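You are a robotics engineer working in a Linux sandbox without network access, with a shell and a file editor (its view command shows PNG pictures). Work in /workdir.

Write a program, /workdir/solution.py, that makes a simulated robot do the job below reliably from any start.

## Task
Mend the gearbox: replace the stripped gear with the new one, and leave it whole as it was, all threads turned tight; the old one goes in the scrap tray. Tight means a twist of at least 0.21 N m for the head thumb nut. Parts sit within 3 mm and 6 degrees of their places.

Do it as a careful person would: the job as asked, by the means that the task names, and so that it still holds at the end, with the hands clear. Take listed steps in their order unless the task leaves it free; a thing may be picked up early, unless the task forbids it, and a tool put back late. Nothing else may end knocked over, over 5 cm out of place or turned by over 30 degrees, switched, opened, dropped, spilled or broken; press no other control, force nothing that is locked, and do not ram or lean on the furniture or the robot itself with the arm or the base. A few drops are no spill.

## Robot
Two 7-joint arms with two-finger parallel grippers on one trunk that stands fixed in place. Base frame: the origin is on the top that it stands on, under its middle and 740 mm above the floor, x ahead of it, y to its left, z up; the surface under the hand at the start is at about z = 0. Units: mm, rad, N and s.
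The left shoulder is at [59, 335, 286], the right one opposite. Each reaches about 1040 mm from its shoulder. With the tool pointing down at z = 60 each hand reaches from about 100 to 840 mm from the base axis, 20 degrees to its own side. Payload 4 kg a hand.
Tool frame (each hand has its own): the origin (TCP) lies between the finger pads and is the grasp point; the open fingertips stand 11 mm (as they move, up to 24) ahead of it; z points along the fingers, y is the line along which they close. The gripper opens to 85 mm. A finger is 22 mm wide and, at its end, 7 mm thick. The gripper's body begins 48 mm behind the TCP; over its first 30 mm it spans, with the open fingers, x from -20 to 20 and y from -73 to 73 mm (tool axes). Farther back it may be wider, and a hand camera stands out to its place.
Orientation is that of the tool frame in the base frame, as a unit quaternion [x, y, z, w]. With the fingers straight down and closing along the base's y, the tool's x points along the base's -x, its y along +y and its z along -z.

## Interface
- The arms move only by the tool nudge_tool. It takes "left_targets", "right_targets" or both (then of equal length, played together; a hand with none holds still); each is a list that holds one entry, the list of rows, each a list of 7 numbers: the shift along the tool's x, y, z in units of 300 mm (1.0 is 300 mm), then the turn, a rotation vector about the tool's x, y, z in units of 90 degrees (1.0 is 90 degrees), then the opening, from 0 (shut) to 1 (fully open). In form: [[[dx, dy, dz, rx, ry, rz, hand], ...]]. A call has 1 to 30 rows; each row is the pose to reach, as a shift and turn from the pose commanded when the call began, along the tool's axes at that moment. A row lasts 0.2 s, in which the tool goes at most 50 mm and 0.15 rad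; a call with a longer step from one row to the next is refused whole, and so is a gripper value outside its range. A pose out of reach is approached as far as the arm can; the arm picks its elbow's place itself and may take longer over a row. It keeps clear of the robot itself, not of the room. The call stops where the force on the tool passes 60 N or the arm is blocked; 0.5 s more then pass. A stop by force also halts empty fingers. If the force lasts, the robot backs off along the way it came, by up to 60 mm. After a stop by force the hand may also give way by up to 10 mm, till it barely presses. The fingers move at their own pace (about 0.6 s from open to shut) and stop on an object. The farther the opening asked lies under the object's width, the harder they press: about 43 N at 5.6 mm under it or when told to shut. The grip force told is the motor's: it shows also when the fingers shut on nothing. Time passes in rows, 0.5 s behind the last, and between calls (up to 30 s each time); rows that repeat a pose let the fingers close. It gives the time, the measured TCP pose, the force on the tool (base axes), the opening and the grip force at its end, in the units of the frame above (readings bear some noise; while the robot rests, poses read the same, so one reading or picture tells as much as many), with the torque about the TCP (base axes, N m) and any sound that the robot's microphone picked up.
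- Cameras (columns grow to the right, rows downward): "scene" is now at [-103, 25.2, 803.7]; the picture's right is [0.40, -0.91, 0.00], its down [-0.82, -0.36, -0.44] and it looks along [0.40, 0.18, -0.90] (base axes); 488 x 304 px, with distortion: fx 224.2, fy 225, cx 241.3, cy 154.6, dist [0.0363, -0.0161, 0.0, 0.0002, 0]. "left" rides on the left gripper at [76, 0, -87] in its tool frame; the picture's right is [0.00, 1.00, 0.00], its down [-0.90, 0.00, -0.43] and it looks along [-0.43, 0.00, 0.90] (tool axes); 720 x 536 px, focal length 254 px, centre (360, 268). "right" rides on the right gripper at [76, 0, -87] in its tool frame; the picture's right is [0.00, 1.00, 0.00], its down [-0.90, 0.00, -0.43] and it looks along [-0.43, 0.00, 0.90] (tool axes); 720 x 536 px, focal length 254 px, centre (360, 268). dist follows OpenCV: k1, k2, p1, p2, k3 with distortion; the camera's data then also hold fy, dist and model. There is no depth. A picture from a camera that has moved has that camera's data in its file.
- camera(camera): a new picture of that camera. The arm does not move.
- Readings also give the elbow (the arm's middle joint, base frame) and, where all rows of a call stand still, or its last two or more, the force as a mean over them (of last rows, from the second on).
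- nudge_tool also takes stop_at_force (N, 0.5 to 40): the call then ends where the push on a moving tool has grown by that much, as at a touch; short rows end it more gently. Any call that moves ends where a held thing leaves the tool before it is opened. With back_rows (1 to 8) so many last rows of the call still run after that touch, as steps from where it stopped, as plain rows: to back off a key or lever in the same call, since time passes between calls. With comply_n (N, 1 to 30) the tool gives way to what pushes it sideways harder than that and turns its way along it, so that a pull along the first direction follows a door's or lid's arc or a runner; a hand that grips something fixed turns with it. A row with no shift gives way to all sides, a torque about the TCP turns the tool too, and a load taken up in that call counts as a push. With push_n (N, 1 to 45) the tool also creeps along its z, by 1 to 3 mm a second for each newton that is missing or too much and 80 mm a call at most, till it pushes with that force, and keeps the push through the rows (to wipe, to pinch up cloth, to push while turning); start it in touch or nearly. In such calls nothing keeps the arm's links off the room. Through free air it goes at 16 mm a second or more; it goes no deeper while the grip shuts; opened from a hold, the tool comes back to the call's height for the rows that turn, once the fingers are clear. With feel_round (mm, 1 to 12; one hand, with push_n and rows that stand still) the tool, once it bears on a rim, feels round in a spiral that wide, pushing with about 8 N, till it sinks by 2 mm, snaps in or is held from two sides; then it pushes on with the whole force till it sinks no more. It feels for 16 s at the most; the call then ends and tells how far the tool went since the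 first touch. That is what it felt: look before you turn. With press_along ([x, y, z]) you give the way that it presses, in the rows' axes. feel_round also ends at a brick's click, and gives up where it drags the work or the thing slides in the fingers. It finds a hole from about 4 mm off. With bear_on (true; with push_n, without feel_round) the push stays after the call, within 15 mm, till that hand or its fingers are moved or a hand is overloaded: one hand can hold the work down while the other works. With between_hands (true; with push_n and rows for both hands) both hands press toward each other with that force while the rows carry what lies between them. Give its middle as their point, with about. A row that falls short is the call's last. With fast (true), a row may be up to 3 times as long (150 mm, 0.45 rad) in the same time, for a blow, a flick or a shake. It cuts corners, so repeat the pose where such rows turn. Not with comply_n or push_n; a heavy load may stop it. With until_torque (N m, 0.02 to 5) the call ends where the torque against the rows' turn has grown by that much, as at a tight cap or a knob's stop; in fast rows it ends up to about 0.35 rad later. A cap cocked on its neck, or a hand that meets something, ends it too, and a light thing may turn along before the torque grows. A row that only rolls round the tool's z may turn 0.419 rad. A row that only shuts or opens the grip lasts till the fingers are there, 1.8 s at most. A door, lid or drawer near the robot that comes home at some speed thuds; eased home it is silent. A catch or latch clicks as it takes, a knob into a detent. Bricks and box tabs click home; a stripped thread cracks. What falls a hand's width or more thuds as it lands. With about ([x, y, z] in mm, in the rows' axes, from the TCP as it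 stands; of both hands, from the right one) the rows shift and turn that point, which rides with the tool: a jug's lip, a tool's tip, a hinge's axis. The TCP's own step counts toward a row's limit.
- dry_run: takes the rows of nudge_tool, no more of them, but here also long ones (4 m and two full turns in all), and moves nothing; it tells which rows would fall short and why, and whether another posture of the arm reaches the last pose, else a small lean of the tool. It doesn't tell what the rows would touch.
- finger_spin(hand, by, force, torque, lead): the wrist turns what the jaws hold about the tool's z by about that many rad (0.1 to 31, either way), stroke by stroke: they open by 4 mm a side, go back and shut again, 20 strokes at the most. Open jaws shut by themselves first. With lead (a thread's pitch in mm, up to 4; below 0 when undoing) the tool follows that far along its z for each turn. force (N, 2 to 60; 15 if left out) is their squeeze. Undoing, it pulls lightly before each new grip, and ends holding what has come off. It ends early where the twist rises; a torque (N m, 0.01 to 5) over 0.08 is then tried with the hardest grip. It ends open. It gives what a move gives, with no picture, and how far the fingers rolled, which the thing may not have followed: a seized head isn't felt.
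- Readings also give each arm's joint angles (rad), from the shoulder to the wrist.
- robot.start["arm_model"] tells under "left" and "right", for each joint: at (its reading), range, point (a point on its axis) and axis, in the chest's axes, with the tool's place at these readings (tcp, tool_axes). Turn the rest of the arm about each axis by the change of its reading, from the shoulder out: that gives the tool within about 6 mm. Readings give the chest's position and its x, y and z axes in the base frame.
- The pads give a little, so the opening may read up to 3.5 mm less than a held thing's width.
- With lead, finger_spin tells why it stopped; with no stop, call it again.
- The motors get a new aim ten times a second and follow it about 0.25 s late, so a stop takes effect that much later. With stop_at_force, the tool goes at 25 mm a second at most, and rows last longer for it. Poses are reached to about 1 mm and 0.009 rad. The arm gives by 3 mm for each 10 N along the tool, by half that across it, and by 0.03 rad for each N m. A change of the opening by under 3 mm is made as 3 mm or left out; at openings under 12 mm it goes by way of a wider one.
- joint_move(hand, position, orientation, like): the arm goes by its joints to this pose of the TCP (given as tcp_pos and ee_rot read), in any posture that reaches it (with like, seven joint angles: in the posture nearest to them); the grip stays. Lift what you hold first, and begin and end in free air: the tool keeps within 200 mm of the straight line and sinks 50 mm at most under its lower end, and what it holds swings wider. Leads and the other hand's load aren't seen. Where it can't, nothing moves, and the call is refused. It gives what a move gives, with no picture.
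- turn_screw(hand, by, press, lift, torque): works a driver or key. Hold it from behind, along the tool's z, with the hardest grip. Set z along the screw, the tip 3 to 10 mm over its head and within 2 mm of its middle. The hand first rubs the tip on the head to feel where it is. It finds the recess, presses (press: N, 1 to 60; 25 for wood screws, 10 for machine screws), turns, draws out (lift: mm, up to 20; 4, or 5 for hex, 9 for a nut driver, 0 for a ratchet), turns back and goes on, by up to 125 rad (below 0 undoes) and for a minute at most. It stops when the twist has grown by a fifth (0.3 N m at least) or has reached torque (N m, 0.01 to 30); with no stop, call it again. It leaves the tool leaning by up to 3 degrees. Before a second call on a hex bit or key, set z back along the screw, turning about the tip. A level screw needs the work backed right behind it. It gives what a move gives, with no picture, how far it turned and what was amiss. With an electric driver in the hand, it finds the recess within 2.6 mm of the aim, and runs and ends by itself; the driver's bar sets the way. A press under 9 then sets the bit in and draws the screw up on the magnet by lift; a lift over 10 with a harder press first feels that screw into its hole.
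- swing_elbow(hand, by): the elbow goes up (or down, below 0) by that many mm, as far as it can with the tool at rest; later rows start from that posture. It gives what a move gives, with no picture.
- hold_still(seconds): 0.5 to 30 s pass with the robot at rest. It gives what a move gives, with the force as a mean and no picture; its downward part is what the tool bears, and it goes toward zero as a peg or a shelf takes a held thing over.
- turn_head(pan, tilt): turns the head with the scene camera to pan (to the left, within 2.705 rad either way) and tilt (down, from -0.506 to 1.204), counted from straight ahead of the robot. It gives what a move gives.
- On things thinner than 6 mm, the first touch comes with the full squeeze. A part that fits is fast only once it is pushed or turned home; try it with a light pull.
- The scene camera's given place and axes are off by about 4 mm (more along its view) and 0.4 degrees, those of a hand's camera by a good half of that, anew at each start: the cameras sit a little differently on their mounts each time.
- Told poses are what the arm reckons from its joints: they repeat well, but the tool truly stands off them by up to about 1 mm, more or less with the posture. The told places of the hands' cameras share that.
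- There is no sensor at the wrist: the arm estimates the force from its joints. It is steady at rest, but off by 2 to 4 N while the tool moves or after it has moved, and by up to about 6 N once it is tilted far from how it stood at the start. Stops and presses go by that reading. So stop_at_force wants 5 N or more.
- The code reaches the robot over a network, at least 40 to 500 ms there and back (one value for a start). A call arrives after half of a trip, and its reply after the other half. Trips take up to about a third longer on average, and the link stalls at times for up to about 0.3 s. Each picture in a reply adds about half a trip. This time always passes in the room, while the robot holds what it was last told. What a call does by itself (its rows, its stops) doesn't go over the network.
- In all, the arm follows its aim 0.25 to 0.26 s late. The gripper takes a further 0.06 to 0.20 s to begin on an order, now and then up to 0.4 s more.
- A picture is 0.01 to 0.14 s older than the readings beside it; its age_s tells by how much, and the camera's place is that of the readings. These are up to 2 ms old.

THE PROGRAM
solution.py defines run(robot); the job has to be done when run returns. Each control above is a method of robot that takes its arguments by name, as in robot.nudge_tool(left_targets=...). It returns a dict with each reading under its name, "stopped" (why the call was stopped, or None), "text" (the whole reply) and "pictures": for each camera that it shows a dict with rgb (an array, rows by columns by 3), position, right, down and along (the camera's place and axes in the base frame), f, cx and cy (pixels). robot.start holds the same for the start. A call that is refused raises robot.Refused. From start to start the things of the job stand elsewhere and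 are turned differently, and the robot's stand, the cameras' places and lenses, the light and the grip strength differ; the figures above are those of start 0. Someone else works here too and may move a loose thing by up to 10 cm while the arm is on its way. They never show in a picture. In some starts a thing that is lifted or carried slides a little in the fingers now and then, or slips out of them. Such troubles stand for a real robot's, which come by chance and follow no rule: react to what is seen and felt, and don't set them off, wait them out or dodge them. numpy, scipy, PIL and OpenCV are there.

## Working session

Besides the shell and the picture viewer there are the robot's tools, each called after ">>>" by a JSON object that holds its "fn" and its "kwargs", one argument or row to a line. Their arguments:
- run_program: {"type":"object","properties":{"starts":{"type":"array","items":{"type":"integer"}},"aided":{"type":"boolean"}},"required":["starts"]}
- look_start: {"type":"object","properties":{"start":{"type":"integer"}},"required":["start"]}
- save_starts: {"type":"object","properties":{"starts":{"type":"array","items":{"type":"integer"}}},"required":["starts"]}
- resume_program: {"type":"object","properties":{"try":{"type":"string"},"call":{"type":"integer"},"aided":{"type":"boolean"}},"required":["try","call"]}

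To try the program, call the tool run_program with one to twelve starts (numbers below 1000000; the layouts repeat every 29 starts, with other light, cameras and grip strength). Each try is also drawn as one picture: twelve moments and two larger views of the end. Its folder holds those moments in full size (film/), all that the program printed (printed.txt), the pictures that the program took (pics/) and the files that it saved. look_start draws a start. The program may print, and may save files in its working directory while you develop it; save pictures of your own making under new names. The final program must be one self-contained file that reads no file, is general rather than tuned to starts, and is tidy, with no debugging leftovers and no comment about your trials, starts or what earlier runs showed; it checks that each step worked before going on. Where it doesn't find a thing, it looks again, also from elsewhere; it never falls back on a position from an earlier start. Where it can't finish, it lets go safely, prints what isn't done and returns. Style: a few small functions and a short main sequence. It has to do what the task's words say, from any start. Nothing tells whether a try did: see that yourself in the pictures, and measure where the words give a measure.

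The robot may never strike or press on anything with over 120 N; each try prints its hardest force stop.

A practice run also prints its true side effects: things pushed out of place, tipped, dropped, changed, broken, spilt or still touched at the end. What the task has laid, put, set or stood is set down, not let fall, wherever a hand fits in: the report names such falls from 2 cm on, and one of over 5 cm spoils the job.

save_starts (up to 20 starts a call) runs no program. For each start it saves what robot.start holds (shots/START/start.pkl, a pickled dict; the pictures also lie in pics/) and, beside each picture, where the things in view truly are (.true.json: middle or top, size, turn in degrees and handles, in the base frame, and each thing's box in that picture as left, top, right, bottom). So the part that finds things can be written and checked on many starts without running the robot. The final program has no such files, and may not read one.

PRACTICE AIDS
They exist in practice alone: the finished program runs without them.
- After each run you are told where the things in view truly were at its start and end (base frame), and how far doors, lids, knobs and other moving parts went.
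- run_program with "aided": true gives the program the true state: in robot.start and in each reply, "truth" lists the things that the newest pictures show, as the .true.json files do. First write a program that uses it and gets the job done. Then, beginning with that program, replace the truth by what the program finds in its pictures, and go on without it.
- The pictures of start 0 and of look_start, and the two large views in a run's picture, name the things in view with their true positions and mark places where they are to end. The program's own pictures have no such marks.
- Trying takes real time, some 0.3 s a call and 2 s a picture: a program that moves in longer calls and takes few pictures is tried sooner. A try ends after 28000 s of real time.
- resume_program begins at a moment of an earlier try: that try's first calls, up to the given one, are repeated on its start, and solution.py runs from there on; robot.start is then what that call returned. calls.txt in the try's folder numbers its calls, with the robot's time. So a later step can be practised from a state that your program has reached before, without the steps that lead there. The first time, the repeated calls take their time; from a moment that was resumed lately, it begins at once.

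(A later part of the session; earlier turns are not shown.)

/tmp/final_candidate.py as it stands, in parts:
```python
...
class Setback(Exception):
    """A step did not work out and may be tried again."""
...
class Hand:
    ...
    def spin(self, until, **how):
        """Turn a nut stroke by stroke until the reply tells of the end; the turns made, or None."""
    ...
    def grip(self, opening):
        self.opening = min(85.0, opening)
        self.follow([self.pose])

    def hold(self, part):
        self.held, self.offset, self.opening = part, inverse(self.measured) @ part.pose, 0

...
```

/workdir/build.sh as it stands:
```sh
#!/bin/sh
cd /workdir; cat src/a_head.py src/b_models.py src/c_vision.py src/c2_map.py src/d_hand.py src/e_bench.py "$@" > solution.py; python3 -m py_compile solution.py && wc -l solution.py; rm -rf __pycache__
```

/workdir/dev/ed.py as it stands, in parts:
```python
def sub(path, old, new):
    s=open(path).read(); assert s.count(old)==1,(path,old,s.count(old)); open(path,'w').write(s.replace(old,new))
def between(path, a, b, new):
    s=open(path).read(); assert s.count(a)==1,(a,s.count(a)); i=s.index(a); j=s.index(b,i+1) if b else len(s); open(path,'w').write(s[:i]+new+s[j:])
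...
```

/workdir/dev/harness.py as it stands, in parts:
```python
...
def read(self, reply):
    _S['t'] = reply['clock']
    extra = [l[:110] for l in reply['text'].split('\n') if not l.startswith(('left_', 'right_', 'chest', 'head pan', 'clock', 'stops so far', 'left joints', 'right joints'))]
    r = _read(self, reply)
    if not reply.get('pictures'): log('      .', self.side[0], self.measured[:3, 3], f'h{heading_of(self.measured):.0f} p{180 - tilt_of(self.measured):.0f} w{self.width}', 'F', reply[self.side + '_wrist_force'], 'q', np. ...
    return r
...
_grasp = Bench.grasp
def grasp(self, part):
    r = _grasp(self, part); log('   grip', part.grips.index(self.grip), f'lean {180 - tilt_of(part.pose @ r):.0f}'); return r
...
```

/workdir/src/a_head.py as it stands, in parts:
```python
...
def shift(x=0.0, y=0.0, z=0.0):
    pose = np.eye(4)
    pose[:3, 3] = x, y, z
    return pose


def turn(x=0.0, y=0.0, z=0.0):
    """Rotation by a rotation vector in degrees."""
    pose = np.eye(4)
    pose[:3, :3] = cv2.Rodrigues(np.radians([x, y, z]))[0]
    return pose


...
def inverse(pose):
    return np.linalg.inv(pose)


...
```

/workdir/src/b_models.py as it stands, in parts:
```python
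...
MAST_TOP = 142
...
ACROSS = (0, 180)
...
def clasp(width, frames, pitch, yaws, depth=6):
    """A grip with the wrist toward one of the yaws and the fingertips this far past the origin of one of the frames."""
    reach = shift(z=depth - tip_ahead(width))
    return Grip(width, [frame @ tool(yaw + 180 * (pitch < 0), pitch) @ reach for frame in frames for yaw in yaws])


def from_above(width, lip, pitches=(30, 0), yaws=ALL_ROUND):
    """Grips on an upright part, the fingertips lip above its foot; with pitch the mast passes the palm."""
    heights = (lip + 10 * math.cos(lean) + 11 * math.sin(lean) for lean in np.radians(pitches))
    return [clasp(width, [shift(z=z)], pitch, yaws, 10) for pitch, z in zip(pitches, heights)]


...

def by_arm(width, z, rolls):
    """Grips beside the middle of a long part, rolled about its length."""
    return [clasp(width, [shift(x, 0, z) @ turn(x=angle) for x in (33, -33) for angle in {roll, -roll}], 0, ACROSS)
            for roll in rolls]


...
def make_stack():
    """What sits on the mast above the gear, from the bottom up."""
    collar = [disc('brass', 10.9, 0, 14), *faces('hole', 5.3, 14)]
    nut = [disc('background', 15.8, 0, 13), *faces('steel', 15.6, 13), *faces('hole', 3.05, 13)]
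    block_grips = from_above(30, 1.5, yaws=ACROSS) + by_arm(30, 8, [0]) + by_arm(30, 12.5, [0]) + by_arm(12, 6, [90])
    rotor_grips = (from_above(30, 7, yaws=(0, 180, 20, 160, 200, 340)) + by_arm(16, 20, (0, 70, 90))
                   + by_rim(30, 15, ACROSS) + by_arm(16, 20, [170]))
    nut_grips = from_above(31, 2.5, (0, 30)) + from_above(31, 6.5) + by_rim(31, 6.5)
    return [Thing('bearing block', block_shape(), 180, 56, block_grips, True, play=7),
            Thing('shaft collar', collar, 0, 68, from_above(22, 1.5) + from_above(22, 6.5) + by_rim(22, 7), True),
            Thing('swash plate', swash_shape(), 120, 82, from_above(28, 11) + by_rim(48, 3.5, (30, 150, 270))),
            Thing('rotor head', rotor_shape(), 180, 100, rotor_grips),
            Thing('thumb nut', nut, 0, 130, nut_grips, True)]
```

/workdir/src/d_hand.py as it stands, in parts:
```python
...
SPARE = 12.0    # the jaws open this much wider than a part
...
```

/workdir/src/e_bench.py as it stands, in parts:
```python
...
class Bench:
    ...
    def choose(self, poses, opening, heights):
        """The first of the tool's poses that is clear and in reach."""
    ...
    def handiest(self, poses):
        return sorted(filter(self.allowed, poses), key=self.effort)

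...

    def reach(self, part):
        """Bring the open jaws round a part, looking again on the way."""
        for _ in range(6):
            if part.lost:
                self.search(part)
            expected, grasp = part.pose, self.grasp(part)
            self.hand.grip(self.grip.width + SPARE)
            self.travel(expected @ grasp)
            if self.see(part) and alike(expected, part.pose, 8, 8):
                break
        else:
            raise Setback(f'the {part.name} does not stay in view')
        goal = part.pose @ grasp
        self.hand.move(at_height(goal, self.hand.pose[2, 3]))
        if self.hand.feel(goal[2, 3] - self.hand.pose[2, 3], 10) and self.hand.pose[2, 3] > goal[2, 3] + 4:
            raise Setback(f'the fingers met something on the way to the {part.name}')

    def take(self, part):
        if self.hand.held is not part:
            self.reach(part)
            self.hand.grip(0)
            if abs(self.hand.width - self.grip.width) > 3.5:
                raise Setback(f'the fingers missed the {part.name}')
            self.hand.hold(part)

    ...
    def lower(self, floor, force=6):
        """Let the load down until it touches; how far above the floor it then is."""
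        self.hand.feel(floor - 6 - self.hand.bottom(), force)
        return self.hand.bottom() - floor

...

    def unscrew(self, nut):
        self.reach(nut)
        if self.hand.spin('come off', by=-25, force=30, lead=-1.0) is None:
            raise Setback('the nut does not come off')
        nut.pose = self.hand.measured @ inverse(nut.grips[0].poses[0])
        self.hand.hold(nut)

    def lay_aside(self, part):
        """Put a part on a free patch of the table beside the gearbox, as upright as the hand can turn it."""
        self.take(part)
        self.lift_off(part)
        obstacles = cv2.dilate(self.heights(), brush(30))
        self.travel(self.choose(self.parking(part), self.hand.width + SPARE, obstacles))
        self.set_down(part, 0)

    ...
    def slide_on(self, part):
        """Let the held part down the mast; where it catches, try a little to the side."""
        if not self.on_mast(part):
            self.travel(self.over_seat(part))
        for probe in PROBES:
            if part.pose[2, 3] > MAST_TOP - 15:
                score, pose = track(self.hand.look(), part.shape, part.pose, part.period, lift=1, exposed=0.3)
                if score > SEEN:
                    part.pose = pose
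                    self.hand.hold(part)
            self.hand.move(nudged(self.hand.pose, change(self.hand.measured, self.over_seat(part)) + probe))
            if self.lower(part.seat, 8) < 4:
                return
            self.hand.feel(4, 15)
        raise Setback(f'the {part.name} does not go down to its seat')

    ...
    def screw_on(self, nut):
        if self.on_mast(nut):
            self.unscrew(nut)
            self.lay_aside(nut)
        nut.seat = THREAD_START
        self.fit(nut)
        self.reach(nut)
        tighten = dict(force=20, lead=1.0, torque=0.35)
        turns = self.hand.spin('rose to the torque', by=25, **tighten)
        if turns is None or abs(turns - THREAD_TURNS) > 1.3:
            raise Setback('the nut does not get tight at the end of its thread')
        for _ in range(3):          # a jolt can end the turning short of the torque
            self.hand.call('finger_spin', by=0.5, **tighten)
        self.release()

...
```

```bash
cd /workdir; cat src/c_vision.py src/c2_map.py
```

```text
# ---------------------------------------------------------------- vision

def camera_pose(picture):
    pose = np.eye(4)
    pose[:3] = np.array([picture[key] for key in ('right', 'down', 'along', 'position')]).T
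    return pose


def classify(log):
    """For each pixel, which of the colours it may have; brightness counts for less than hue."""
    brightness = log.mean(2)
    table = np.median(log[(brightness >= np.median(brightness)) & (np.ptp(log, axis=2) < 0.5)], 0)
    metric = np.eye(3) - 0.25
    pixels, tints = (log - table) @ metric, TINTS @ metric
    misses = np.sqrt(np.abs((pixels ** 2).sum(2, keepdims=True) - 2 * pixels @ tints.T + (tints ** 2).sum(1)))
    return (misses < misses.min(2, keepdims=True) + 0.25) | (np.arange(len(tints)) == HOLE)


class View:
    """One picture with the place of its camera; what the gripper hides is masked."""

    def __init__(self, picture, mount=np.eye(4), gripper=()):
        self.pose = camera_pose(picture) @ mount
        self.lens = np.array([[picture['f'], 0, picture['cx']], [0, picture['f'], picture['cy']], [0, 0, 1]])
        self.rgb = cv2.GaussianBlur(np.asarray(picture['rgb'], np.float32), (0, 0), 0.6)
        self.log = np.log(self.rgb + 15)
        self.colours = classify(self.log)
        self.hidden = np.zeros(self.log.shape[:2], np.uint8)
        self.hidden[[0, -1]] = self.hidden[:, [0, -1]] = 1
        self.hide(gripper)

    def hide(self, shape):
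        for _, vertices in shape:
            fill(self.hidden, self.project(vertices), 1, margin=2)

    def scale(self, pose):
        """Pixels to a mm at the height of a pose."""
        return self.lens[0, 0] / abs(self.pose[2, 3] - pose[2, 3])

    def project(self, points):
        rays = apply(inverse(self.pose), points) @ self.lens.T
        return rays[..., :2] / np.maximum(rays[..., 2:], 1) - 0.5


def fill(image, pixels, value, margin=0):
    hull = cv2.convexHull(np.clip(pixels * 16, -1e6, 1e6).astype(np.int32))
    cv2.fillConvexPoly(image, hull, value, shift=4)
    if margin:
        cv2.polylines(image, [hull], True, value, 2 * margin + 1, shift=4)


def lookup(image, pixels, *layer):
    """Nearest pixels of an image; outside it, those of its border."""
    column, row = (np.clip(np.rint(pixels[..., i]), 0, image.shape[1 - i] - 1).astype(int) for i in (0, 1))
    return image[(row, column, *layer)]


def outline(view, shape, pose, spacing):
    """Points on the visible edges of a shape, their picture normals, and the colours inside and outside."""
    facing = np.sign(apply(inverse(pose), view.pose[:3, 3])[2])
    solids = sorted(shape, key=lambda solid: round((facing * solid[1][:, 2]).max(), 3))
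    colours = np.array([BACKGROUND] + [list(COLOURS).index(colour) for colour, _ in solids])
    labels = np.zeros(view.hidden.shape, np.uint8)
    points, normals, owners = [], [], []
    for label, (_, vertices) in enumerate(solids, 1):
        pixels = view.project(apply(pose, vertices))
        fill(labels, pixels, label)
        hull = cv2.convexHull(pixels.astype(np.float32), returnPoints=False).ravel()
        sides = pixels[np.roll(hull, -1)] - pixels[hull]
        lengths = np.linalg.norm(sides, axis=1) + 1e-9
        ends = np.cumsum(lengths)
        count = int(np.clip(ends[-1] / spacing, 20, 200))
        marks = (np.arange(count) + 0.5) * ends[-1] / count
        side = np.searchsorted(ends, marks)
        back = ((ends[side] - marks) / lengths[side])[:, None]
        points.append(vertices[hull[side]] * back + vertices[np.roll(hull, -1)[side]] * (1 - back))
        normals.append(sides[side, ::-1] * (1, -1) / lengths[side, None])
        owners.append(np.full(count, label))
    points, normals, owners = (np.concatenate(x) for x in (points, normals, owners))
    pixels = view.project(apply(pose, points))
    inner, outer = lookup(labels, pixels - 1.5 * normals), lookup(labels, pixels + 2.5 * normals)
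    keep = (inner == owners) & (outer < owners) & (colours[owners] != colours[outer]) & (colours[owners] != BACKGROUND)
    return points[keep], normals[keep], colours[owners[keep]], colours[outer[keep]]


def rise(values, inside, outside):
    """What colour differences tell for an edge; steel may be lighter or darker than its background."""
    step = (values * (WEIGHTS[inside] - WEIGHTS[outside])).sum(-1)
    return np.where((inside == STEEL) & (outside == BACKGROUND), 6 * np.abs(step), step)


def contrast(view, pixels, normals, inside, outside, reach):
    """How well each edge point shows, from 0 to 1; nan where it is hidden."""
    inner, outer = pixels - reach * normals, pixels + reach * normals
    outside = np.where((outside == BACKGROUND) & (inside != RED) & lookup(view.colours, outer, RED), RED, outside)
    step = np.clip(rise(lookup(view.log, inner) - lookup(view.log, outer), inside, outside) / 0.5, 0, 1)
    return np.where(lookup(view.hidden, pixels), np.nan, step * lookup(view.colours, inner, inside))


def rating(shown, inside, exposed):
    """How well an outline shows, from 0 to 1: the edges of each of its colours have to.

    Hidden edges count as missing where less than the share exposed is in sight; steel edges alone tell nothing.
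    """
    members = (inside[:, None] == np.unique(inside)).astype(float)
    hits, due = np.nan_to_num(shown) @ members, np.maximum(np.isfinite(shown) @ members, exposed * members.sum(0))
    overall = hits.sum(-1, keepdims=True) / (due.sum(-1, keepdims=True) + 1)
    weakest = ((hits + 3 * overall) / (due + 3)).min(-1, initial=1)
    return np.sqrt(overall[..., 0] * weakest) * (10 * np.sum(inside != STEEL) > len(inside))


def best_two(scores):
    """One score from those of several views, of which some may be poor."""
    return np.sort(scores, 0)[-2:].mean(0)


def around(radius, step):
    """Level offsets on a grid within a radius."""
    line = np.arange(-(radius // step), radius // step + 1) * step
    grid = np.stack(np.meshgrid(line, line, [0.0]), -1).reshape(-1, 3)
    return grid[np.linalg.norm(grid, axis=1) <= radius]


def scan(views, shape, poses, offsets, step, exposed=0.6):
    """Try the shape at each pose with each offset, then closer round the best ones; the top score and its pose."""
    def rate(view, pose, edges, tried, few, reach):
        stride = max(1, len(edges[0]) // 16) if few else 1
        points, normals, inside, outside = (values[::stride] for values in edges)
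        pixels = view.project(apply(pose, points) + tried[:, None])
        shown = contrast(view, pixels, normals, inside, outside, max(1.5, reach * view.scale(pose)))
        return rating(shown, inside, exposed) * (len(edges[0]) >= 12)

    def ranked(pose, outlines, tried, *how):
        scores = best_two([rate(view, pose, edges, tried, *how) for view, edges in zip(views, outlines)])
        return scores.max(), tried[np.argsort(-scores)]

    best = 0.0, poses[0]
    for pose in poses if len(offsets) else ():
        outlines = [outline(view, shape, pose, 2 * view.scale(pose)) for view in views]
        _, left = ranked(pose, outlines, offsets, True, 0.8 * step)
        _, left = ranked(pose, outlines, left[:100 + len(left) // 50], False, 0.8 * step)
        closer = (left[:20, None] + around(step / 2, step / 3)).reshape(-1, 3)
        score, left = ranked(pose, outlines, closer, False, 0.4 * step)
        if score > best[0]:
            best = float(score), shift(*left[0]) @ pose
    return best


def find_edges(view, shape, pose, reach):
    """Search along the outline's normals: shape points, normals and the pixels of their edges."""
    points, normals, *colours = outline(view, shape, pose, 2.0)
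    pixels = view.project(apply(pose, points))
    steps = np.arange(-reach - 1, reach + 1.01, 0.25)
    lines = (pixels[:, None] + steps[:, None] * normals[:, None]).astype(np.float32)
    if not len(lines):
        return points, normals, pixels
    profile = cv2.remap(view.rgb, lines, None, cv2.INTER_LINEAR)
    slope = rise(profile[:, :-8] - profile[:, 8:], *(colour[:, None] for colour in colours))
    steps = steps[4:-4]
    peak = (slope * (1 - 0.4 * (steps / reach) ** 2)).argmax(1)
    near = np.abs(steps - steps[peak, None]) <= 1.5
    mass = np.maximum(slope - 0.6 * slope[np.arange(len(peak)), peak, None], 0) * near + 1e-9
    edges = pixels + normals * ((mass * steps).sum(1) / mass.sum(1))[:, None]
    clear = ~lookup(view.hidden, lines).any(1)
    keep = clear & (contrast(view, edges, normals, *colours, 2) > 0.3)
    return points[keep], normals[keep], edges[keep]


def refine(views, shape, pose, slack, mount_slack=(0,) * 6):
    """Fit the shape's outline to the pictures; slack tells how far each of x, y, z and the turns may be off.

    Gives the pose and the correction of the camera's mount.
    """
    slack = np.array([*slack, *mount_slack], float)
    free, values = slack > 0, np.zeros((slack > 0).sum())
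    told = [view.pose for view in views]

    def unpack(values):
        by = np.zeros(12)
        by[free] = values * slack[free]
        return nudged(pose, by[:6]), nudged(np.eye(4), by[6:])

    def errors(values, edges):
        fitted, mount = unpack(values)
        gaps = []
        for view, camera, (points, normals, pixels) in zip(views, told, edges):
            view.pose = camera @ mount
            gaps.append(((view.project(apply(fitted, points)) - pixels) * normals).sum(1))
        gaps = np.concatenate(gaps)
        return np.r_[np.sign(gaps) * np.sqrt(np.log1p((gaps / 0.8) ** 2)), values]

    for reach in (6, 4, 2.5, 2):
        edges = [find_edges(view, shape, unpack(values)[0], reach) for view in views]
        values = least_squares(errors, values, args=(edges,), method='lm', xtol=1e-3).x
        errors(values, edges)
    return unpack(values)


def match(view, shape, pose, exposed=0.3):
    """The share of the visible outline that the picture confirms."""
    points, *edge = outline(view, shape, pose, 2.0)
    return float(rating(contrast(view, view.project(apply(pose, points)), *edge, 2), edge[1], exposed))


def track(view, shape, pose, period, offsets=around(8, 1.3), lift=0.0, exposed=0.6):
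    """Measure a shape that is about at pose plus one of the offsets; how well it matches, and its pose."""
    turns = range(-9, 10, 3) if period else [0]
    _, pose = scan([view], shape, [nudged(pose, [0, 0, 0, 0, 0, yaw]) for yaw in turns], offsets, 1.3, exposed)
    pose, _ = refine([view], shape, pose, (3, 3, lift, 0, 0, 4 * bool(period)))
    return match(view, shape, pose, exposed), pose


def locate(views, thing, place):
    """How well a thing matches that lies in any way at about a place, and its pose."""
    shape, found = thing.shape, []
    offsets = np.concatenate([around(20, 4) + (0, 0, z) for z in range(0, 48, 4)])
    for tumble in TUMBLES:
        level = abs(tumble[2, 2]) > 0.7
        leans = [turn()] + [turn(z=yaw) @ turn(x=20) @ turn(z=-yaw) for yaw in range(0, 360 * level, 60)]
        turns = [turn(z=yaw) @ lean @ tumble @ shift(z=-span(shape)[1] / 2)
                 for yaw in range(0, (thing.period or 1) if level else 360, 10) for lean in leans]
        _, pose = scan(views, shape, [shift(*place, -span(shape, pose)[0]) @ pose for pose in turns], offsets, 4)
        pose, _ = refine(views, shape, pose, (5, 5, 5, 10, 10, 10))
        if thing.reversible and tilt_of(pose) > 90:
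            pose = pose @ turn(x=180) @ shift(z=-span(shape)[1])
        found.append((best_two([match(view, shape, pose) for view in views]), pose))
    return max(found, key=lambda found: found[0])


# ---------------------------------------------------------------- height map

CELL = 2.0
GRID = np.stack(np.meshgrid(np.arange(-100, 700, CELL), np.arange(-600, 600, CELL), [0.0]), -1)[:, :, 0]


def cells(points):
    return (points[..., :2] - GRID[0, 0, :2]) / CELL


def relief(shape):
    """The height of the solids over each cell."""
    heights = np.zeros(GRID.shape[:2], np.float32)
    for _, vertices in sorted(shape, key=lambda solid: solid[1][:, 2].max()):
        fill(heights, cells(vertices), vertices[:, 2].max())
    return heights


def brush(radius):
    return cv2.getStructuringElement(cv2.MORPH_ELLIPSE, (2 * round(radius / CELL) + 1,) * 2)


def sunk(heights, points):
    """How far the deepest of the points lies under the heights."""
    return float((lookup(heights, cells(points)) - points[:, 2]).max())


def bare_table(view, known):
    """The cells that a picture shows as one stretch of smooth, pale table, known things aside."""
    view.hide(known)
    pixels, smooth = view.project(GRID), cv2.GaussianBlur(view.log, (0, 0), 0.8)
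    seen = lookup(view.hidden, pixels) == 0
    tint = lookup(smooth, pixels)
    flat = seen & (lookup(np.hypot(*np.gradient(smooth.mean(2))), pixels) < 0.022)
    pale = flat & (tint.mean(2) > np.percentile(tint[flat].mean(1), 90) - 0.5)
    bare = pale & (np.ptp(tint - np.median(tint[pale], 0), axis=2) < 0.1)
    _, patches = cv2.connectedComponents(cv2.morphologyEx(bare.astype(np.uint8), cv2.MORPH_OPEN, brush(12)))
    return patches == np.bincount(patches.ravel())[1:].argmax() + 1


def clutter_heights(views, known):
    """Whatever is neither table nor known is taken to rise steeply from its edge."""
    free = np.any([bare_table(view, known) for view in views], 0) | (cv2.dilate(relief(known), brush(10)) > 0)
    free = cv2.morphologyEx(free.astype(np.uint8), cv2.MORPH_CLOSE, brush(15))
    depth = CELL * cv2.distanceTransform(1 - free, cv2.DIST_L2, 5)
    return np.where(free, 0, np.minimum(15 + 1.4 * depth, 200)).astype(np.float32)
```

```bash
cd /workdir; cat src/d_hand.py; cat dev/harness.py; cat dev/ed.py
```

```text
# ---------------------------------------------------------------- hand

class Setback(Exception):
    """A step did not work out and may be tried again."""


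def heading_of(pose):
    return wrap(yaw_of(pose) + 180)


def wrist_of(pose):
    return pose[:3, 3] - 310 * pose[:3, 2]


def jaws(opening):
    """Fingers and palm in the tool's frame."""
    tip, solids = tip_ahead(opening), [box('black', 19, 64, -80, -50)]
    for side in (1, -1):
        solids += [box('black', 11, 3.8, tip - 38, tip, shift(y=side * (opening / 2 + 3.6))),
                   box('black', 14, 14, -60, tip - 33, shift(y=side * (opening / 2 + 15)))]
    return solids


SPARE = 12.0    # the jaws open this much wider than a part
WRIST = [box('black', 38, 38, -300, -85), box('black', 30, 22, -115, -75, shift(68))]


def steps(start, goal, length):
    """Poses along the straight way from start to goal, each short enough for a row."""
    way = change(start, goal)
    count = max(1, math.ceil(np.linalg.norm(way[:3]) / length), math.ceil(np.linalg.norm(way[3:]) / 8))
    return [nudged(start, way * k / count) for k in range(1, count + 1)]


class Hand:
    """One arm; pose is where it is told to be, measured where it reads."""

    def __init__(self, robot, side):
        self.robot, self.side = robot, side
        self.held = self.offset = None
        self.read(robot.start)
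        self.pose, self.opening = self.measured, 85.0
        self.camera = inverse(self.measured) @ camera_pose(robot.start['pictures'][side])
        self.mount = np.eye(4)
        self.shoulder = np.array(robot.start['arm_model'][side]['point'][1][:2])

    def read(self, reply):
        self.text = reply['text']
        self.width = reply[self.side + '_gripper_width']
        self.joints = reply[self.side + '_joint angles']
        rotation = Rotation.from_quat(reply[self.side + '_ee_rot']).as_rotvec(degrees=True)
        self.measure(shift(*reply[self.side + '_tcp_pos']) @ turn(*rotation))
        return reply

    def measure(self, pose):
        self.measured = pose
        if self.held:
            self.held.pose = pose @ self.offset

    def look(self):
        picture = self.robot.camera(camera=self.side)['pictures'][self.side]
        self.measure(camera_pose(picture) @ inverse(self.camera))
        return View(picture, self.mount, placed(jaws(self.width), self.measured))

    def call(self, control, **arguments):
        """Use a control that moves the arm by itself."""
        try:
            reply = self.read(getattr(self.robot, control)(hand=self.side, **arguments))
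        except self.robot.Refused as refusal:
            raise Setback(f'{control} was refused: {refusal}')
        self.pose = self.measured
        return reply

    def spin(self, until, **how):
        """Turn a nut stroke by stroke until the reply tells of the end; the turns made, or None."""
        turns = 0.0
        for _ in range(8):
            turns += abs(self.call('finger_spin', **how)['fingers rolled']) / math.tau
            if until in self.text:
                return turns
            if turns > THREAD_TURNS + 2:
                break
        return None

    def rows(self, path):
        """The poses as nudge_tool takes them; turns go on past a half turn without a jump."""
        rows, before = [], np.zeros(3)
        for move in inverse(self.pose) @ np.array(path):
            rotation = rotvec(move)
            if np.linalg.norm(rotation - before) > 180:
                rotation *= 1 - 360 / np.linalg.norm(rotation)
            rows.append([*move[:3, 3] / 300, *rotation / 90, self.opening / 85])
            before = rotation
        return {self.side + '_targets': [np.array(rows).tolist()]}

    def follow(self, path, **options):
        """Play the poses as rows; True if a touch ended the way."""
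        for first in range(0, len(path), 22):
            part, width = path[first:first + 22], self.width
            reply = self.read(self.robot.nudge_tool(**self.rows(part), **options))
            if self.held and self.opening == 0 and self.width < width - 4:
                self.held.lost, name, self.held = True, self.held.name, None
                self.pose = self.measured if reply['stopped'] else part[-1]
                raise Setback(f'the {name} slipped out of the fingers')
            if 'changed by as much' in self.text:
                way = part[-1][:3, 3] - self.pose[:3, 3]
                self.pose = shift(*way * (way @ (self.measured - self.pose)[:3, 3]) / (way @ way)) @ self.pose
                return True
            if reply['stopped'] or 'out of reach' in self.text:
                self.pose = self.measured
                raise Setback(reply['stopped'] or 'a pose was out of reach')
            self.pose = nudged(part[-1], 0.25 * change(part[-1], self.measured))
        return False

    def move(self, goal, length=25.0, **options):
        return self.follow(steps(self.pose, goal, length), **options)

    def feel(self, rise, force):
        """Go straight up or down until the force has grown by so much; True at a touch."""
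        return self.move(shift(z=rise) @ self.pose, 4.0, stop_at_force=force)

    def grip(self, opening):
        self.opening = min(85.0, opening)
        self.follow([self.pose])

    def hold(self, part):
        self.held, self.offset, self.opening = part, inverse(self.measured) @ part.pose, 0

    def release(self):
        self.held = None
        self.grip(self.width + SPARE)

    def bottom(self):
        """The height of the lowest point of the hand and its load."""
        return span(self.shape(), self.measured)[0]

    def righted(self):
        """The tool's pose at heading 0 that stands the load on the origin, as upright as the hand can lean."""
        grasp, shape = inverse(self.offset), self.shape(self.width + SPARE)
        axis = np.cross(grasp[:3, 2], (0, 0, -1))
        for lean in range(60, 0, -5):
            pose = turn(*axis * max(0, 180 - tilt_of(grasp) - lean) / (np.linalg.norm(axis) + 1e-9)) @ grasp
            if span(shape, pose)[0] > span(self.held.shape, pose @ self.offset)[0] - 4:
                break
        return shift(z=-span(shape, pose)[0]) @ turn(z=-heading_of(pose)) @ pose

    def stance(self, pose):
        """Bearing and distance of the wrist from the shoulder, and the heading counted from that bearing."""
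        x, y = wrist_of(pose)[:2] - self.shoulder
        bearing = math.degrees(math.atan2(y, x))
        return np.array([bearing, math.hypot(x, y), 171 + wrap(heading_of(pose) - bearing - 171)])

    def strain(self, pose):
        """How near a pose brings the elbow and the last joint to their ends, and the wrist to the trunk."""
        _, distance, roll = self.stance(pose)
        return (max(0, 400 - distance, 10 * (distance - 680)) + 4 * max(0, 30 - roll, roll - 290)
                + 6 * max(0, 150 - wrist_of(pose)[0]))

    def way(self, goal):
        """Poses from here to a goal; the wrist keeps off the shoulder and rolls within its range."""
        def frame(bearing, distance, roll):
            return shift(*self.shoulder) @ turn(z=bearing) @ shift(distance) @ turn(z=roll)

        start, end = self.stance(self.pose), self.stance(goal)
        roll = 171 - math.degrees(self.joints[4] + self.joints[6])
        start[2] = roll + wrap(start[2] - roll)
        first, last = inverse(frame(*start)) @ self.pose, inverse(frame(*end)) @ goal
        count = max(len(steps(self.pose, goal, 20)), math.ceil(abs(end[2] - start[2]) / 8))
        shares = np.linspace(0, 1, count + 1)
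        stances = start + np.outer(shares, end - start)
        stances[:, 1] = 1 / ((1 - shares) / start[1] + shares / end[1])
        return [frame(*stance) @ nudged(first, share * change(first, last)) for share, stance in zip(shares, stances)]

    def reaches(self, path):
        return 'short' not in self.robot.dry_run(**self.rows(path[::-1 - len(path) // 29][::-1]))['text']

    def rest_at(self, pose, posture):
        """Go by the joints to a pose in free air."""
        self.call('joint_move', position=pose[:3, 3].tolist(), like=posture,
                  orientation=Rotation.from_matrix(pose[:3, :3]).as_quat().tolist())

    def shape(self, opening=None):
        """The hand and its load in the tool's frame."""
        return jaws(opening or self.width) + WRIST + (placed(self.held.shape, self.offset) if self.held else [])



# ---- dev harness
import pickle, builtins, traceback, time, sys
_f = open('verbose.txt', 'w'); _LOG = []; _S = dict(t=0, truth=[], bench=None)
def log(*a):
    _f.write(f"{_S['t']:6.1f} " + ' '.join(str(x) for x in a) + '\n'); _f.flush()
def print(*a):
    log(*a)
    if a[0] == 'Not done:' and _S.setdefault('nd', a) != a: return
    builtins.print(f"{_S['t']:.0f}", ' '.join(str(x) for x in a)[:150])
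np.set_printoptions(precision=1, suppress=True, linewidth=200)
_H = {'new gear': 23, 'stripped gear': 23, 'bearing block': 12, 'swash plate': 18, 'rotor head': 30, 'shaft collar': 14, 'thumb nut': 13, 'scrap tray': 26}
def _true(thing):
    for t in _S['truth']:
        if t['name'].endswith(thing.name) and 'centre' in t:
            mid = (thing.pose @ shift(0, -5 * (thing.name == 'swash plate'), _H[thing.name] / 2))[:3, 3]
            return f"true {t['centre']} {t['yaw']} tilt {t['tilt']} ERR {mid - t['centre']} {wrap(yaw_of(thing.pose) - t['yaw'], thing.period or 1e-9):.1f}"
    return 'no truth'
def _p(pose): return f"{pose[:3, 3]} y{yaw_of(pose):.1f} t{tilt_of(pose):.0f}"
_read = Hand.read
def read(self, reply):
    _S['t'] = reply['clock']
    extra = [l[:110] for l in reply['text'].split('\n') if not l.startswith(('left_', 'right_', 'chest', 'head pan', 'clock', 'stops so far', 'left joints', 'right joints'))]
    r = _read(self, reply)
    if not reply.get('pictures'): log('      .', self.side[0], self.measured[:3, 3], f'h{heading_of(self.measured):.0f} p{180 - tilt_of(self.measured):.0f} w{self.width}', 'F', reply[self.side + '_wrist_force'], 'q', np.array(self.joints), extra or '')
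    return r
Hand.read = read
_look = Hand.look
def look(self):
    m = self.measured; v = _look(self); h = self; self = _S['bench']; log('    settle', change(m, h.measured), 'err', change(h.pose, h.measured))
    st = {t.name: (t.pose.copy() if t.pose is not None else None, t.lost) for t in (self.gearbox, self.tray, self.new, *self.built)}
    _LOG.append(dict(t=_S['t'], pic=_S['pic'], truth=_S['truth'], tool=h.measured.copy(), width=h.width, mount=h.mount, state=st, held=h.held and h.held.name, by='/'.join(f.name for f in traceback.extract_stack()[-6:-1] if f.name in ('see', 'study', 'search', 'survey', 'calibrate', 'slide_on'))))
    return v
Hand.look = look
_View = View.__init__
def _vinit(self, picture, *a):
    p = dict(picture); p['rgb'] = cv2.imencode('.png', np.asarray(p['rgb']))[1]; _S['pic'] = p; _View(self, picture, *a)
View.__init__ = _vinit
_track = track
def track(view, shape, pose, period, *a, **k):
    s, p = _track(view, shape, pose, period, *a, **k); log(f'    track #{len(_LOG) - 1} {s:.2f}', _p(p))
    h = _S['bench'].hand.held
    if h and shape is h.shape: q, h.pose = h.pose, p; log('    held', change(q, p), _true(h)); h.pose = q
    return s, p
_see = Bench.see
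def see(self, thing, *a):
    r = _see(self, thing, *a); log('   see', thing.name, r, _p(thing.pose), _true(thing)); return r
Bench.see = see
_study = Bench.study
def study(self, part, place):
    n = len(_LOG); t = time.time(); s, p = _study(self, part, place); q, part.pose = part.pose, p
    log(f'   study #{n} {s:.2f}', part.name, np.array(place), _p(p), _true(part), f'{time.time() - t:.0f}s'); part.pose = q
    for e in _LOG[n:]: e['study'] = n, part.name, place
    return s, p
Bench.study = study
_grasp = Bench.grasp
def grasp(self, part):
    r = _grasp(self, part); log('   grip', part.grips.index(self.grip), f'lean {180 - tilt_of(part.pose @ r):.0f}'); return r
Bench.grasp = grasp
def _wrap(name):
    f = getattr(Bench, name)
    def g(self, *a, **k):
        _S['bench'] = self; log(name.upper(), *(x.name for x in a if isinstance(x, Thing))); r = f(self, *a, **k)
        if name == 'lower': log('   lower ->', round(r, 1))
        if name == 'survey': log('   box', _p(self.gearbox.pose), 'mount', change(np.eye(4), self.hand.mount))
        return r
    g.__name__ = name; setattr(Bench, name, g)
for _n in ('survey', 'unscrew', 'lay_aside', 'scrap', 'fit', 'screw_on', 'let_go', 'search', 'take', 'slide_on', 'lower'): _wrap(_n)
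_run = run
class _Robot:
    def __init__(self, robot): self._r = robot
    def __getattr__(self, n): return getattr(self._r, n)
    def camera(self, **k):
        r = self._r.camera(**k); _S['truth'] = r.get('truth', []); return r
def run(robot):
    t0 = time.time(); robot = _Robot(robot)
    try: _run(robot)
    except Exception: builtins.print(traceback.format_exc()[-700:]); log(traceback.format_exc())
    log('wall', time.time() - t0)
    pickle.dump((_LOG, _S['bench'].clutter), open('log.pkl', 'wb'))
def sub(path, old, new):
    s=open(path).read(); assert s.count(old)==1,(path,old,s.count(old)); open(path,'w').write(s.replace(old,new))
def between(path, a, b, new):
    s=open(path).read(); assert s.count(a)==1,(a,s.count(a)); i=s.index(a); j=s.index(b,i+1) if b else len(s); open(path,'w').write(s[:i]+new+s[j:])
A,B,C,M,D,E=('/workdir/src/'+f for f in 'a_head.py b_models.py c_vision.py c2_map.py d_hand.py e_bench.py'.split())
```

```bash
cd /workdir; cat dev/parksim.py; ls runs | tail -15; ls runs/041_start100; for d in runs/041*; do echo $d; grep -A40 -E "^ *[0-9.]+ FIT" $d/verbose.txt | grep -E "FIT|lower ->" | awk '{printf "%s ", $0 ~ /FIT/ ? "|"$3 : $4} END {print ""}'; done
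```

```text
"""Offline: park the parts on logged clutter maps, shift each as the mover would, and see whether a grip is left."""
import sys; sys.path.insert(0,'/workdir/dev')
from logs import *
from multiprocessing import Pool
def make(S,e):
    b,T=bench_at(S,e); h=S['Hand'].__new__(S['Hand']); h.held=h.offset=None; h.width=40.; h.shoulder=np.array([59.,335.])
    h.reaches=lambda path: True; b.route=lambda goal: []; b.hand=h; b.heading=90.; return b,T
def work(f):
    S=load_src(); shift,turn=S['shift'],S['turn']; rng=np.random.default_rng(1)
    L,cl=pickle.load(open(f,'rb')); e=next(e for e in L if 'see' in e['by']); e['clutter']=cl
    b,T=make(S,e); h=b.hand; out=[]; marks=[]
    for part in reversed(b.stack):
        g=part.grips[getattr(part,'spin_grip',0)]
        pose=min(part.pose@np.array(g.poses),key=b.effort); h.held,h.offset,h.width=part,S['inverse'](pose)@part.pose,g.width
        obstacles=cv2.dilate(b.heights(),S['brush'](30))
        part.pose=b.choose(b.parking(part),h.width+12,obstacles)@h.offset; part.pose=S['at_height'](part.pose,0); h.held=None
    b.old.lost=True
    for part in (b.new,*b.stack):
        home=part.pose; H=b.heights(part); real=np.where(cl>0,np.where(cl>32,cl,0),H); ok=n=0; pts=S['cloud'](part.shape)
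        for _ in range(400):
            a,r=rng.uniform(0,2*np.pi),rng.uniform(50,100)
            part.pose=S['nudged'](home,np.array([r*np.cos(a),r*np.sin(a),0,0,0,rng.uniform(-13,13)]))
            if S['lookup'](cv2.dilate(real,S['brush'](4)) if 0 else real,S['cells'](S['apply'](part.pose,pts))).max()>0: continue
            n+=1
            try: b.grasp(part); good=True
            except S['Setback']: good=False
            ok+=good; marks.append((part.pose[:2,3].copy(),good))
            if n==30: break
        out.append((ok/max(n,1),home[:2,3].round().astype(int).tolist()))
        part.pose=home
        part.pose=b.gearbox.pose@shift(z=part.seat)
        marks.append((home[:2,3],part))
    im=cv2.cvtColor((255-np.clip(cl*1.2,0,255)).astype(np.uint8),cv2.COLOR_GRAY2RGB); im[S['relief'](S['placed'](S['PLATE'],b.gearbox.pose)+S['placed'](S['TRAY'],b.tray.pose))>0]=(200,200,120)
    for p,g in marks:
        c=tuple(np.round(S['cells'](p)).astype(int).tolist())
        cv2.circle(im,c,*((2,(0,160,0) if g else (255,0,0),-1) if isinstance(g,(bool,np.bool_)) else (5,(0,0,255),1)))
    return f.split('/')[-2],out,np.ascontiguousarray(im[50:500,30:350].transpose(1,0,2)[::-1,::-1])
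if __name__=='__main__':
    F=sorted(f for p in sys.argv[1:] for f in glob.glob(f'/workdir/runs/{p}/log.pkl'))
    with Pool(2) as P: R=P.map(work,F)
    for r,o,_ in R[:int(os.environ.get('N',0))]: print(r,' '.join(f'{a:.2f}@{p[0]},{p[1]}' for a,p in o))
    print('new block collar swash rotor nut',np.mean([[a for a,_ in o] for _,o,_ in R],0).round(3))
    montage([im for _,_,im in R[:9]],3,'/tmp/park.png')
038_start86
039_start86
040_start100
040_start101
040_start102
040_start103
040_start104
040_start105
040_start106
040_start107
040_start108
040_start109
041_start106
041_start107
041_start108
runs/041_start106
|new -0.8 |bearing |bearing 0.4 |shaft 2.5 |swash -0.2 |rotor -1.3 |thumb 4.4 4.0 3.7 |thumb -5.7 |thumb -5.9 |thumb |thumb 
runs/041_start107
|new -0.3 |bearing -0.2 |shaft -0.6 |swash -0.0 |rotor -0.5 |thumb 5.2 4.9 6.9 
runs/041_start108
|new -1.2 |bearing 0.6 |shaft -0.8 |swash 0.7 |rotor -0.4 |thumb 4.5 3.8 ls: cannot access 'runs/041_start100': No such file or directory
```

```bash
cd /workdir; ls runs/040_start100; for d in runs/02[5-9]* runs/03[0-5]* runs/040*; do [ -f $d/verbose.txt ] && { echo -n "$(basename $d) "; awk '/^ *[0-9.]+ FIT/{f=1; printf "|%s ", $3} /^ *[0-9.]+ (LAY_ASIDE|SCRAP|LET_GO)/{f=0} /^ *[0-9.]+ SLIDE_ON/{f=1} f && /lower ->/{printf "%s ", $4} END {print ""}' $d/verbose.txt; }; done | cut -c1-200
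```

```text
calls.txt
film
film.png
pics
printed.txt
solution.py
025_start58 |new -0.0 |bearing |bearing 0.1 |shaft -0.7 |swash |swash |swash |swash 0.5 |rotor -0.5 |thumb -0.5 
025_start59 |new |new |new |new |new |new 
025_start60 |new -0.5 |bearing |bearing -0.6 |shaft |shaft |shaft |shaft |shaft |shaft 
025_start61 
025_start62 
025_start63 |new 0.3 |bearing 0.1 |shaft |shaft -0.3 |swash 0.5 |rotor -0.7 |thumb -1.5 
025_start64 |new |new -0.6 |bearing -1.0 |shaft -0.7 |swash -0.6 |rotor |rotor |rotor |rotor |rotor |rotor 
025_start65 |new -0.9 |bearing |bearing |bearing |bearing |bearing |bearing 
025_start66 
025_start67 |new 0.4 |bearing 0.5 |shaft 0.3 |swash 0.5 |rotor -0.6 |thumb -0.3 
025_start68 
025_start69 
026_start70 
026_start71 
026_start72 
026_start73 
026_start74 
026_start75 
026_start76 
026_start77 
026_start78 
026_start79 
026_start80 
026_start81 
027_start82 
027_start83 
027_start84 
027_start85 
027_start86 
027_start87 
027_start88 
027_start89 
028_start90 |new 0.6 |bearing 0.2 |shaft 0.1 |swash 0.4 |rotor -0.2 |thumb -0.6 
028_start91 |new 0.1 |bearing 0.5 |shaft -0.3 -0.0 |swash 0.1 |rotor -0.1 |thumb -0.6 
028_start92 |new 1.2 |bearing 0.3 |shaft 1.0 |swash 0.3 |rotor -0.0 |thumb 4.9 4.1 5.1 5.1 -1.2 
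028_start93 |new -0.2 |bearing 0.8 |shaft 0.0 |shaft |shaft |shaft |shaft |shaft 
028_start94 |new -0.4 |bearing 0.3 |shaft -0.9 |swash -0.3 |rotor -0.6 |thumb -1.2 
028_start95 |new 1.1 |bearing 0.1 |shaft -0.2 |swash 0.2 |rotor 0.4 |thumb 4.7 -0.1 
028_start96 |new -2.6 |bearing 0.3 |shaft -1.8 |swash -1.7 |rotor -2.5 |thumb 1.6 
028_start97 |new -0.2 |bearing -0.4 |shaft -0.8 |swash |swash 0.2 |rotor -0.6 |thumb -0.4 
029_start58 
029_start59 |new |new |new 0.9 |bearing -0.7 |shaft -0.2 |swash 0.6 |rotor -0.5 |thumb 5.1 5.1 4.9 4.9 -1.3 
029_start60 
029_start61 |new -0.1 |bearing 0.2 |shaft |shaft -0.6 |swash 0.1 |rotor -0.0 |thumb 0.3 
029_start62 |new -0.9 |bearing 0.4 |shaft -0.6 |swash 0.4 |rotor -0.4 |thumb -0.3 
029_start63 |new |new 0.3 |bearing -0.3 |shaft -0.6 |swash 0.0 |rotor -1.0 |thumb -1.0 
029_start64 |new |new -0.2 |bearing -0.4 |shaft -0.2 |swash -0.4 |rotor -1.2 |thumb -0.8 
029_start65 |new -0.5 |bearing |bearing |bearing |bearing |bearing |bearing 
029_start66 |new 0.2 |bearing 0.4 |shaft -0.9 |swash 0.6 |rotor -0.3 |thumb -0.9 
029_start67 
```

```bash
cd /workdir; cp -r src old/src041; cat > /tmp/e.py <<'EOF'
exec(open('/workdir/dev/ed.py').read())
sub(B,"nut_grips = from_above(31, 2.5, (0, 30)) + from_above(31, 6.5)","nut_grips = from_above(31, 2.5) + from_above(31, 6.5)")
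sub(B,'''def by_arm(width, z, rolls):
    """Grips beside the middle of a long part, rolled about its length."""
    return [clasp(width, [shift(x, 0, z) @ turn(x=angle) for x in (33, -33) for angle in {roll, -roll}], 0, ACROSS)
            for roll in rolls]
''','''def by_arm(width, z, rolls):
    """Grips beside the middle of a long part or else at its end, rolled about its length."""
    return [clasp(width, [shift(x, 0, z) @ turn(x=angle) for x in (out, -out) for angle in {roll, -roll}], 0, ACROSS)
            for roll in rolls for out in (33, 54)]
''')
between(E,"    def grasp(self, part):","    def reach(self, part):",'''    def grasp(self, part, grips):
        """Choose the first of the grips that can be had; the tool's pose in the frame of the part."""
        heights = self.heights(part)
        for self.grip in grips:
            with suppress(Setback):
                pose = self.choose(self.handiest(part.pose @ self.grip.poses), self.grip.width + SPARE, heights)
                return inverse(part.pose) @ pose
        raise Setback(f'the fingers cannot get at the {part.name}')

''')
sub(E,"def reach(self, part):","def reach(self, part, grips):")
sub(E,"part.pose, self.grasp(part)","part.pose, self.grasp(part, grips)")
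sub(E,"            self.reach(part)\n","            self.reach(part, part.grips)\n")
between(E,"    def unscrew(self, nut):","    def lay_aside(",'''    def twist(self, nut, until, **how):
        """Turn the nut with the fingers straight down; the turns made, or None if the end does not come."""
        self.reach(nut, nut.grips[1:2])
        return self.hand.spin(until, **how)

    def unscrew(self, nut):
        if self.twist(nut, 'come off', by=-25, force=30, lead=-1.0) is None:
            raise Setback('the nut does not come off')
        nut.pose = self.hand.measured @ inverse(self.grip.poses[0])
        self.hand.hold(nut)

''')
sub(E,'''        self.reach(nut)
        tighten = dict(force=20, lead=1.0, torque=0.35)
        turns = self.hand.spin('rose to the torque', by=25, **tighten)
''','''        tighten = dict(force=20, lead=1.0, torque=0.35)
        turns = self.twist(nut, 'rose to the torque', by=25, **tighten)
''')
sub(E,"if self.lower(part.seat, 8) < 4:","if self.lower(part.seat, 8) < min(5, (MAST_TOP - part.seat) / 2):")
H='/workdir/dev/harness.py'
sub(H,'''def grasp(self, part):
    r = _grasp(self, part);''','''def grasp(self, part, grips):
    r = _grasp(self, part, grips);''')
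P='/workdir/dev/parksim.py'
sub(P,"getattr(part,'spin_grip',0)","int(part.name=='thumb nut')")
sub(P,"b.grasp(part)","b.grasp(part,part.grips)")
EOF
python3 /tmp/e.py; ./build.sh; time N=11 OMP_NUM_THREADS=1 python3 dev/parksim.py '028*' '041*'; nproc
```

```text
1161 solution.py
028_start90 1.00@166,-13 1.00@283,-266 0.87@107,-90 1.00@251,54 0.83@363,-250 1.00@171,-106
028_start91 1.00@166,194 0.70@442,-250 1.00@138,-90 1.00@202,38 1.00@362,-250 1.00@186,-42
028_start92 1.00@158,119 0.93@217,-266 0.87@121,22 1.00@105,-106 0.97@313,-250 0.93@153,-42
028_start93 1.00@170,37 0.93@283,-316 0.97@123,-92 1.00@187,-156 0.97@363,-300 1.00@187,-76
028_start94 1.00@197,69 0.90@218,-315 1.00@138,-187 1.00@122,-107 1.00@314,-299 1.00@154,-43
028_start95 1.00@232,68 0.93@232,-316 0.87@88,-60 1.00@120,-140 0.93@312,-300 1.00@152,-76
028_start96 1.00@238,64 0.63@393,-299 1.00@153,5 1.00@121,-139 1.00@313,-299 1.00@153,-75
028_start97 1.00@240,87 0.97@282,-266 1.00@154,22 1.00@154,-106 0.93@362,-250 1.00@186,-42
041_start106 1.00@153,31 1.00@267,-267 0.93@123,-75 1.00@187,-139 0.97@363,-251 1.00@187,-59
041_start107 1.00@247,114 0.90@267,-316 1.00@219,-12 1.00@187,-156 1.00@363,-300 1.00@187,-76
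041_start108 1.00@234,8 0.60@393,-300 0.93@137,4 1.00@121,-140 1.00@313,-300 1.00@153,-76
new block collar swash rotor nut [1.    0.864 0.948 1.    0.964 0.994]
2
real	0m26.829s
user	0m45.700s
sys	0m3.677s
```

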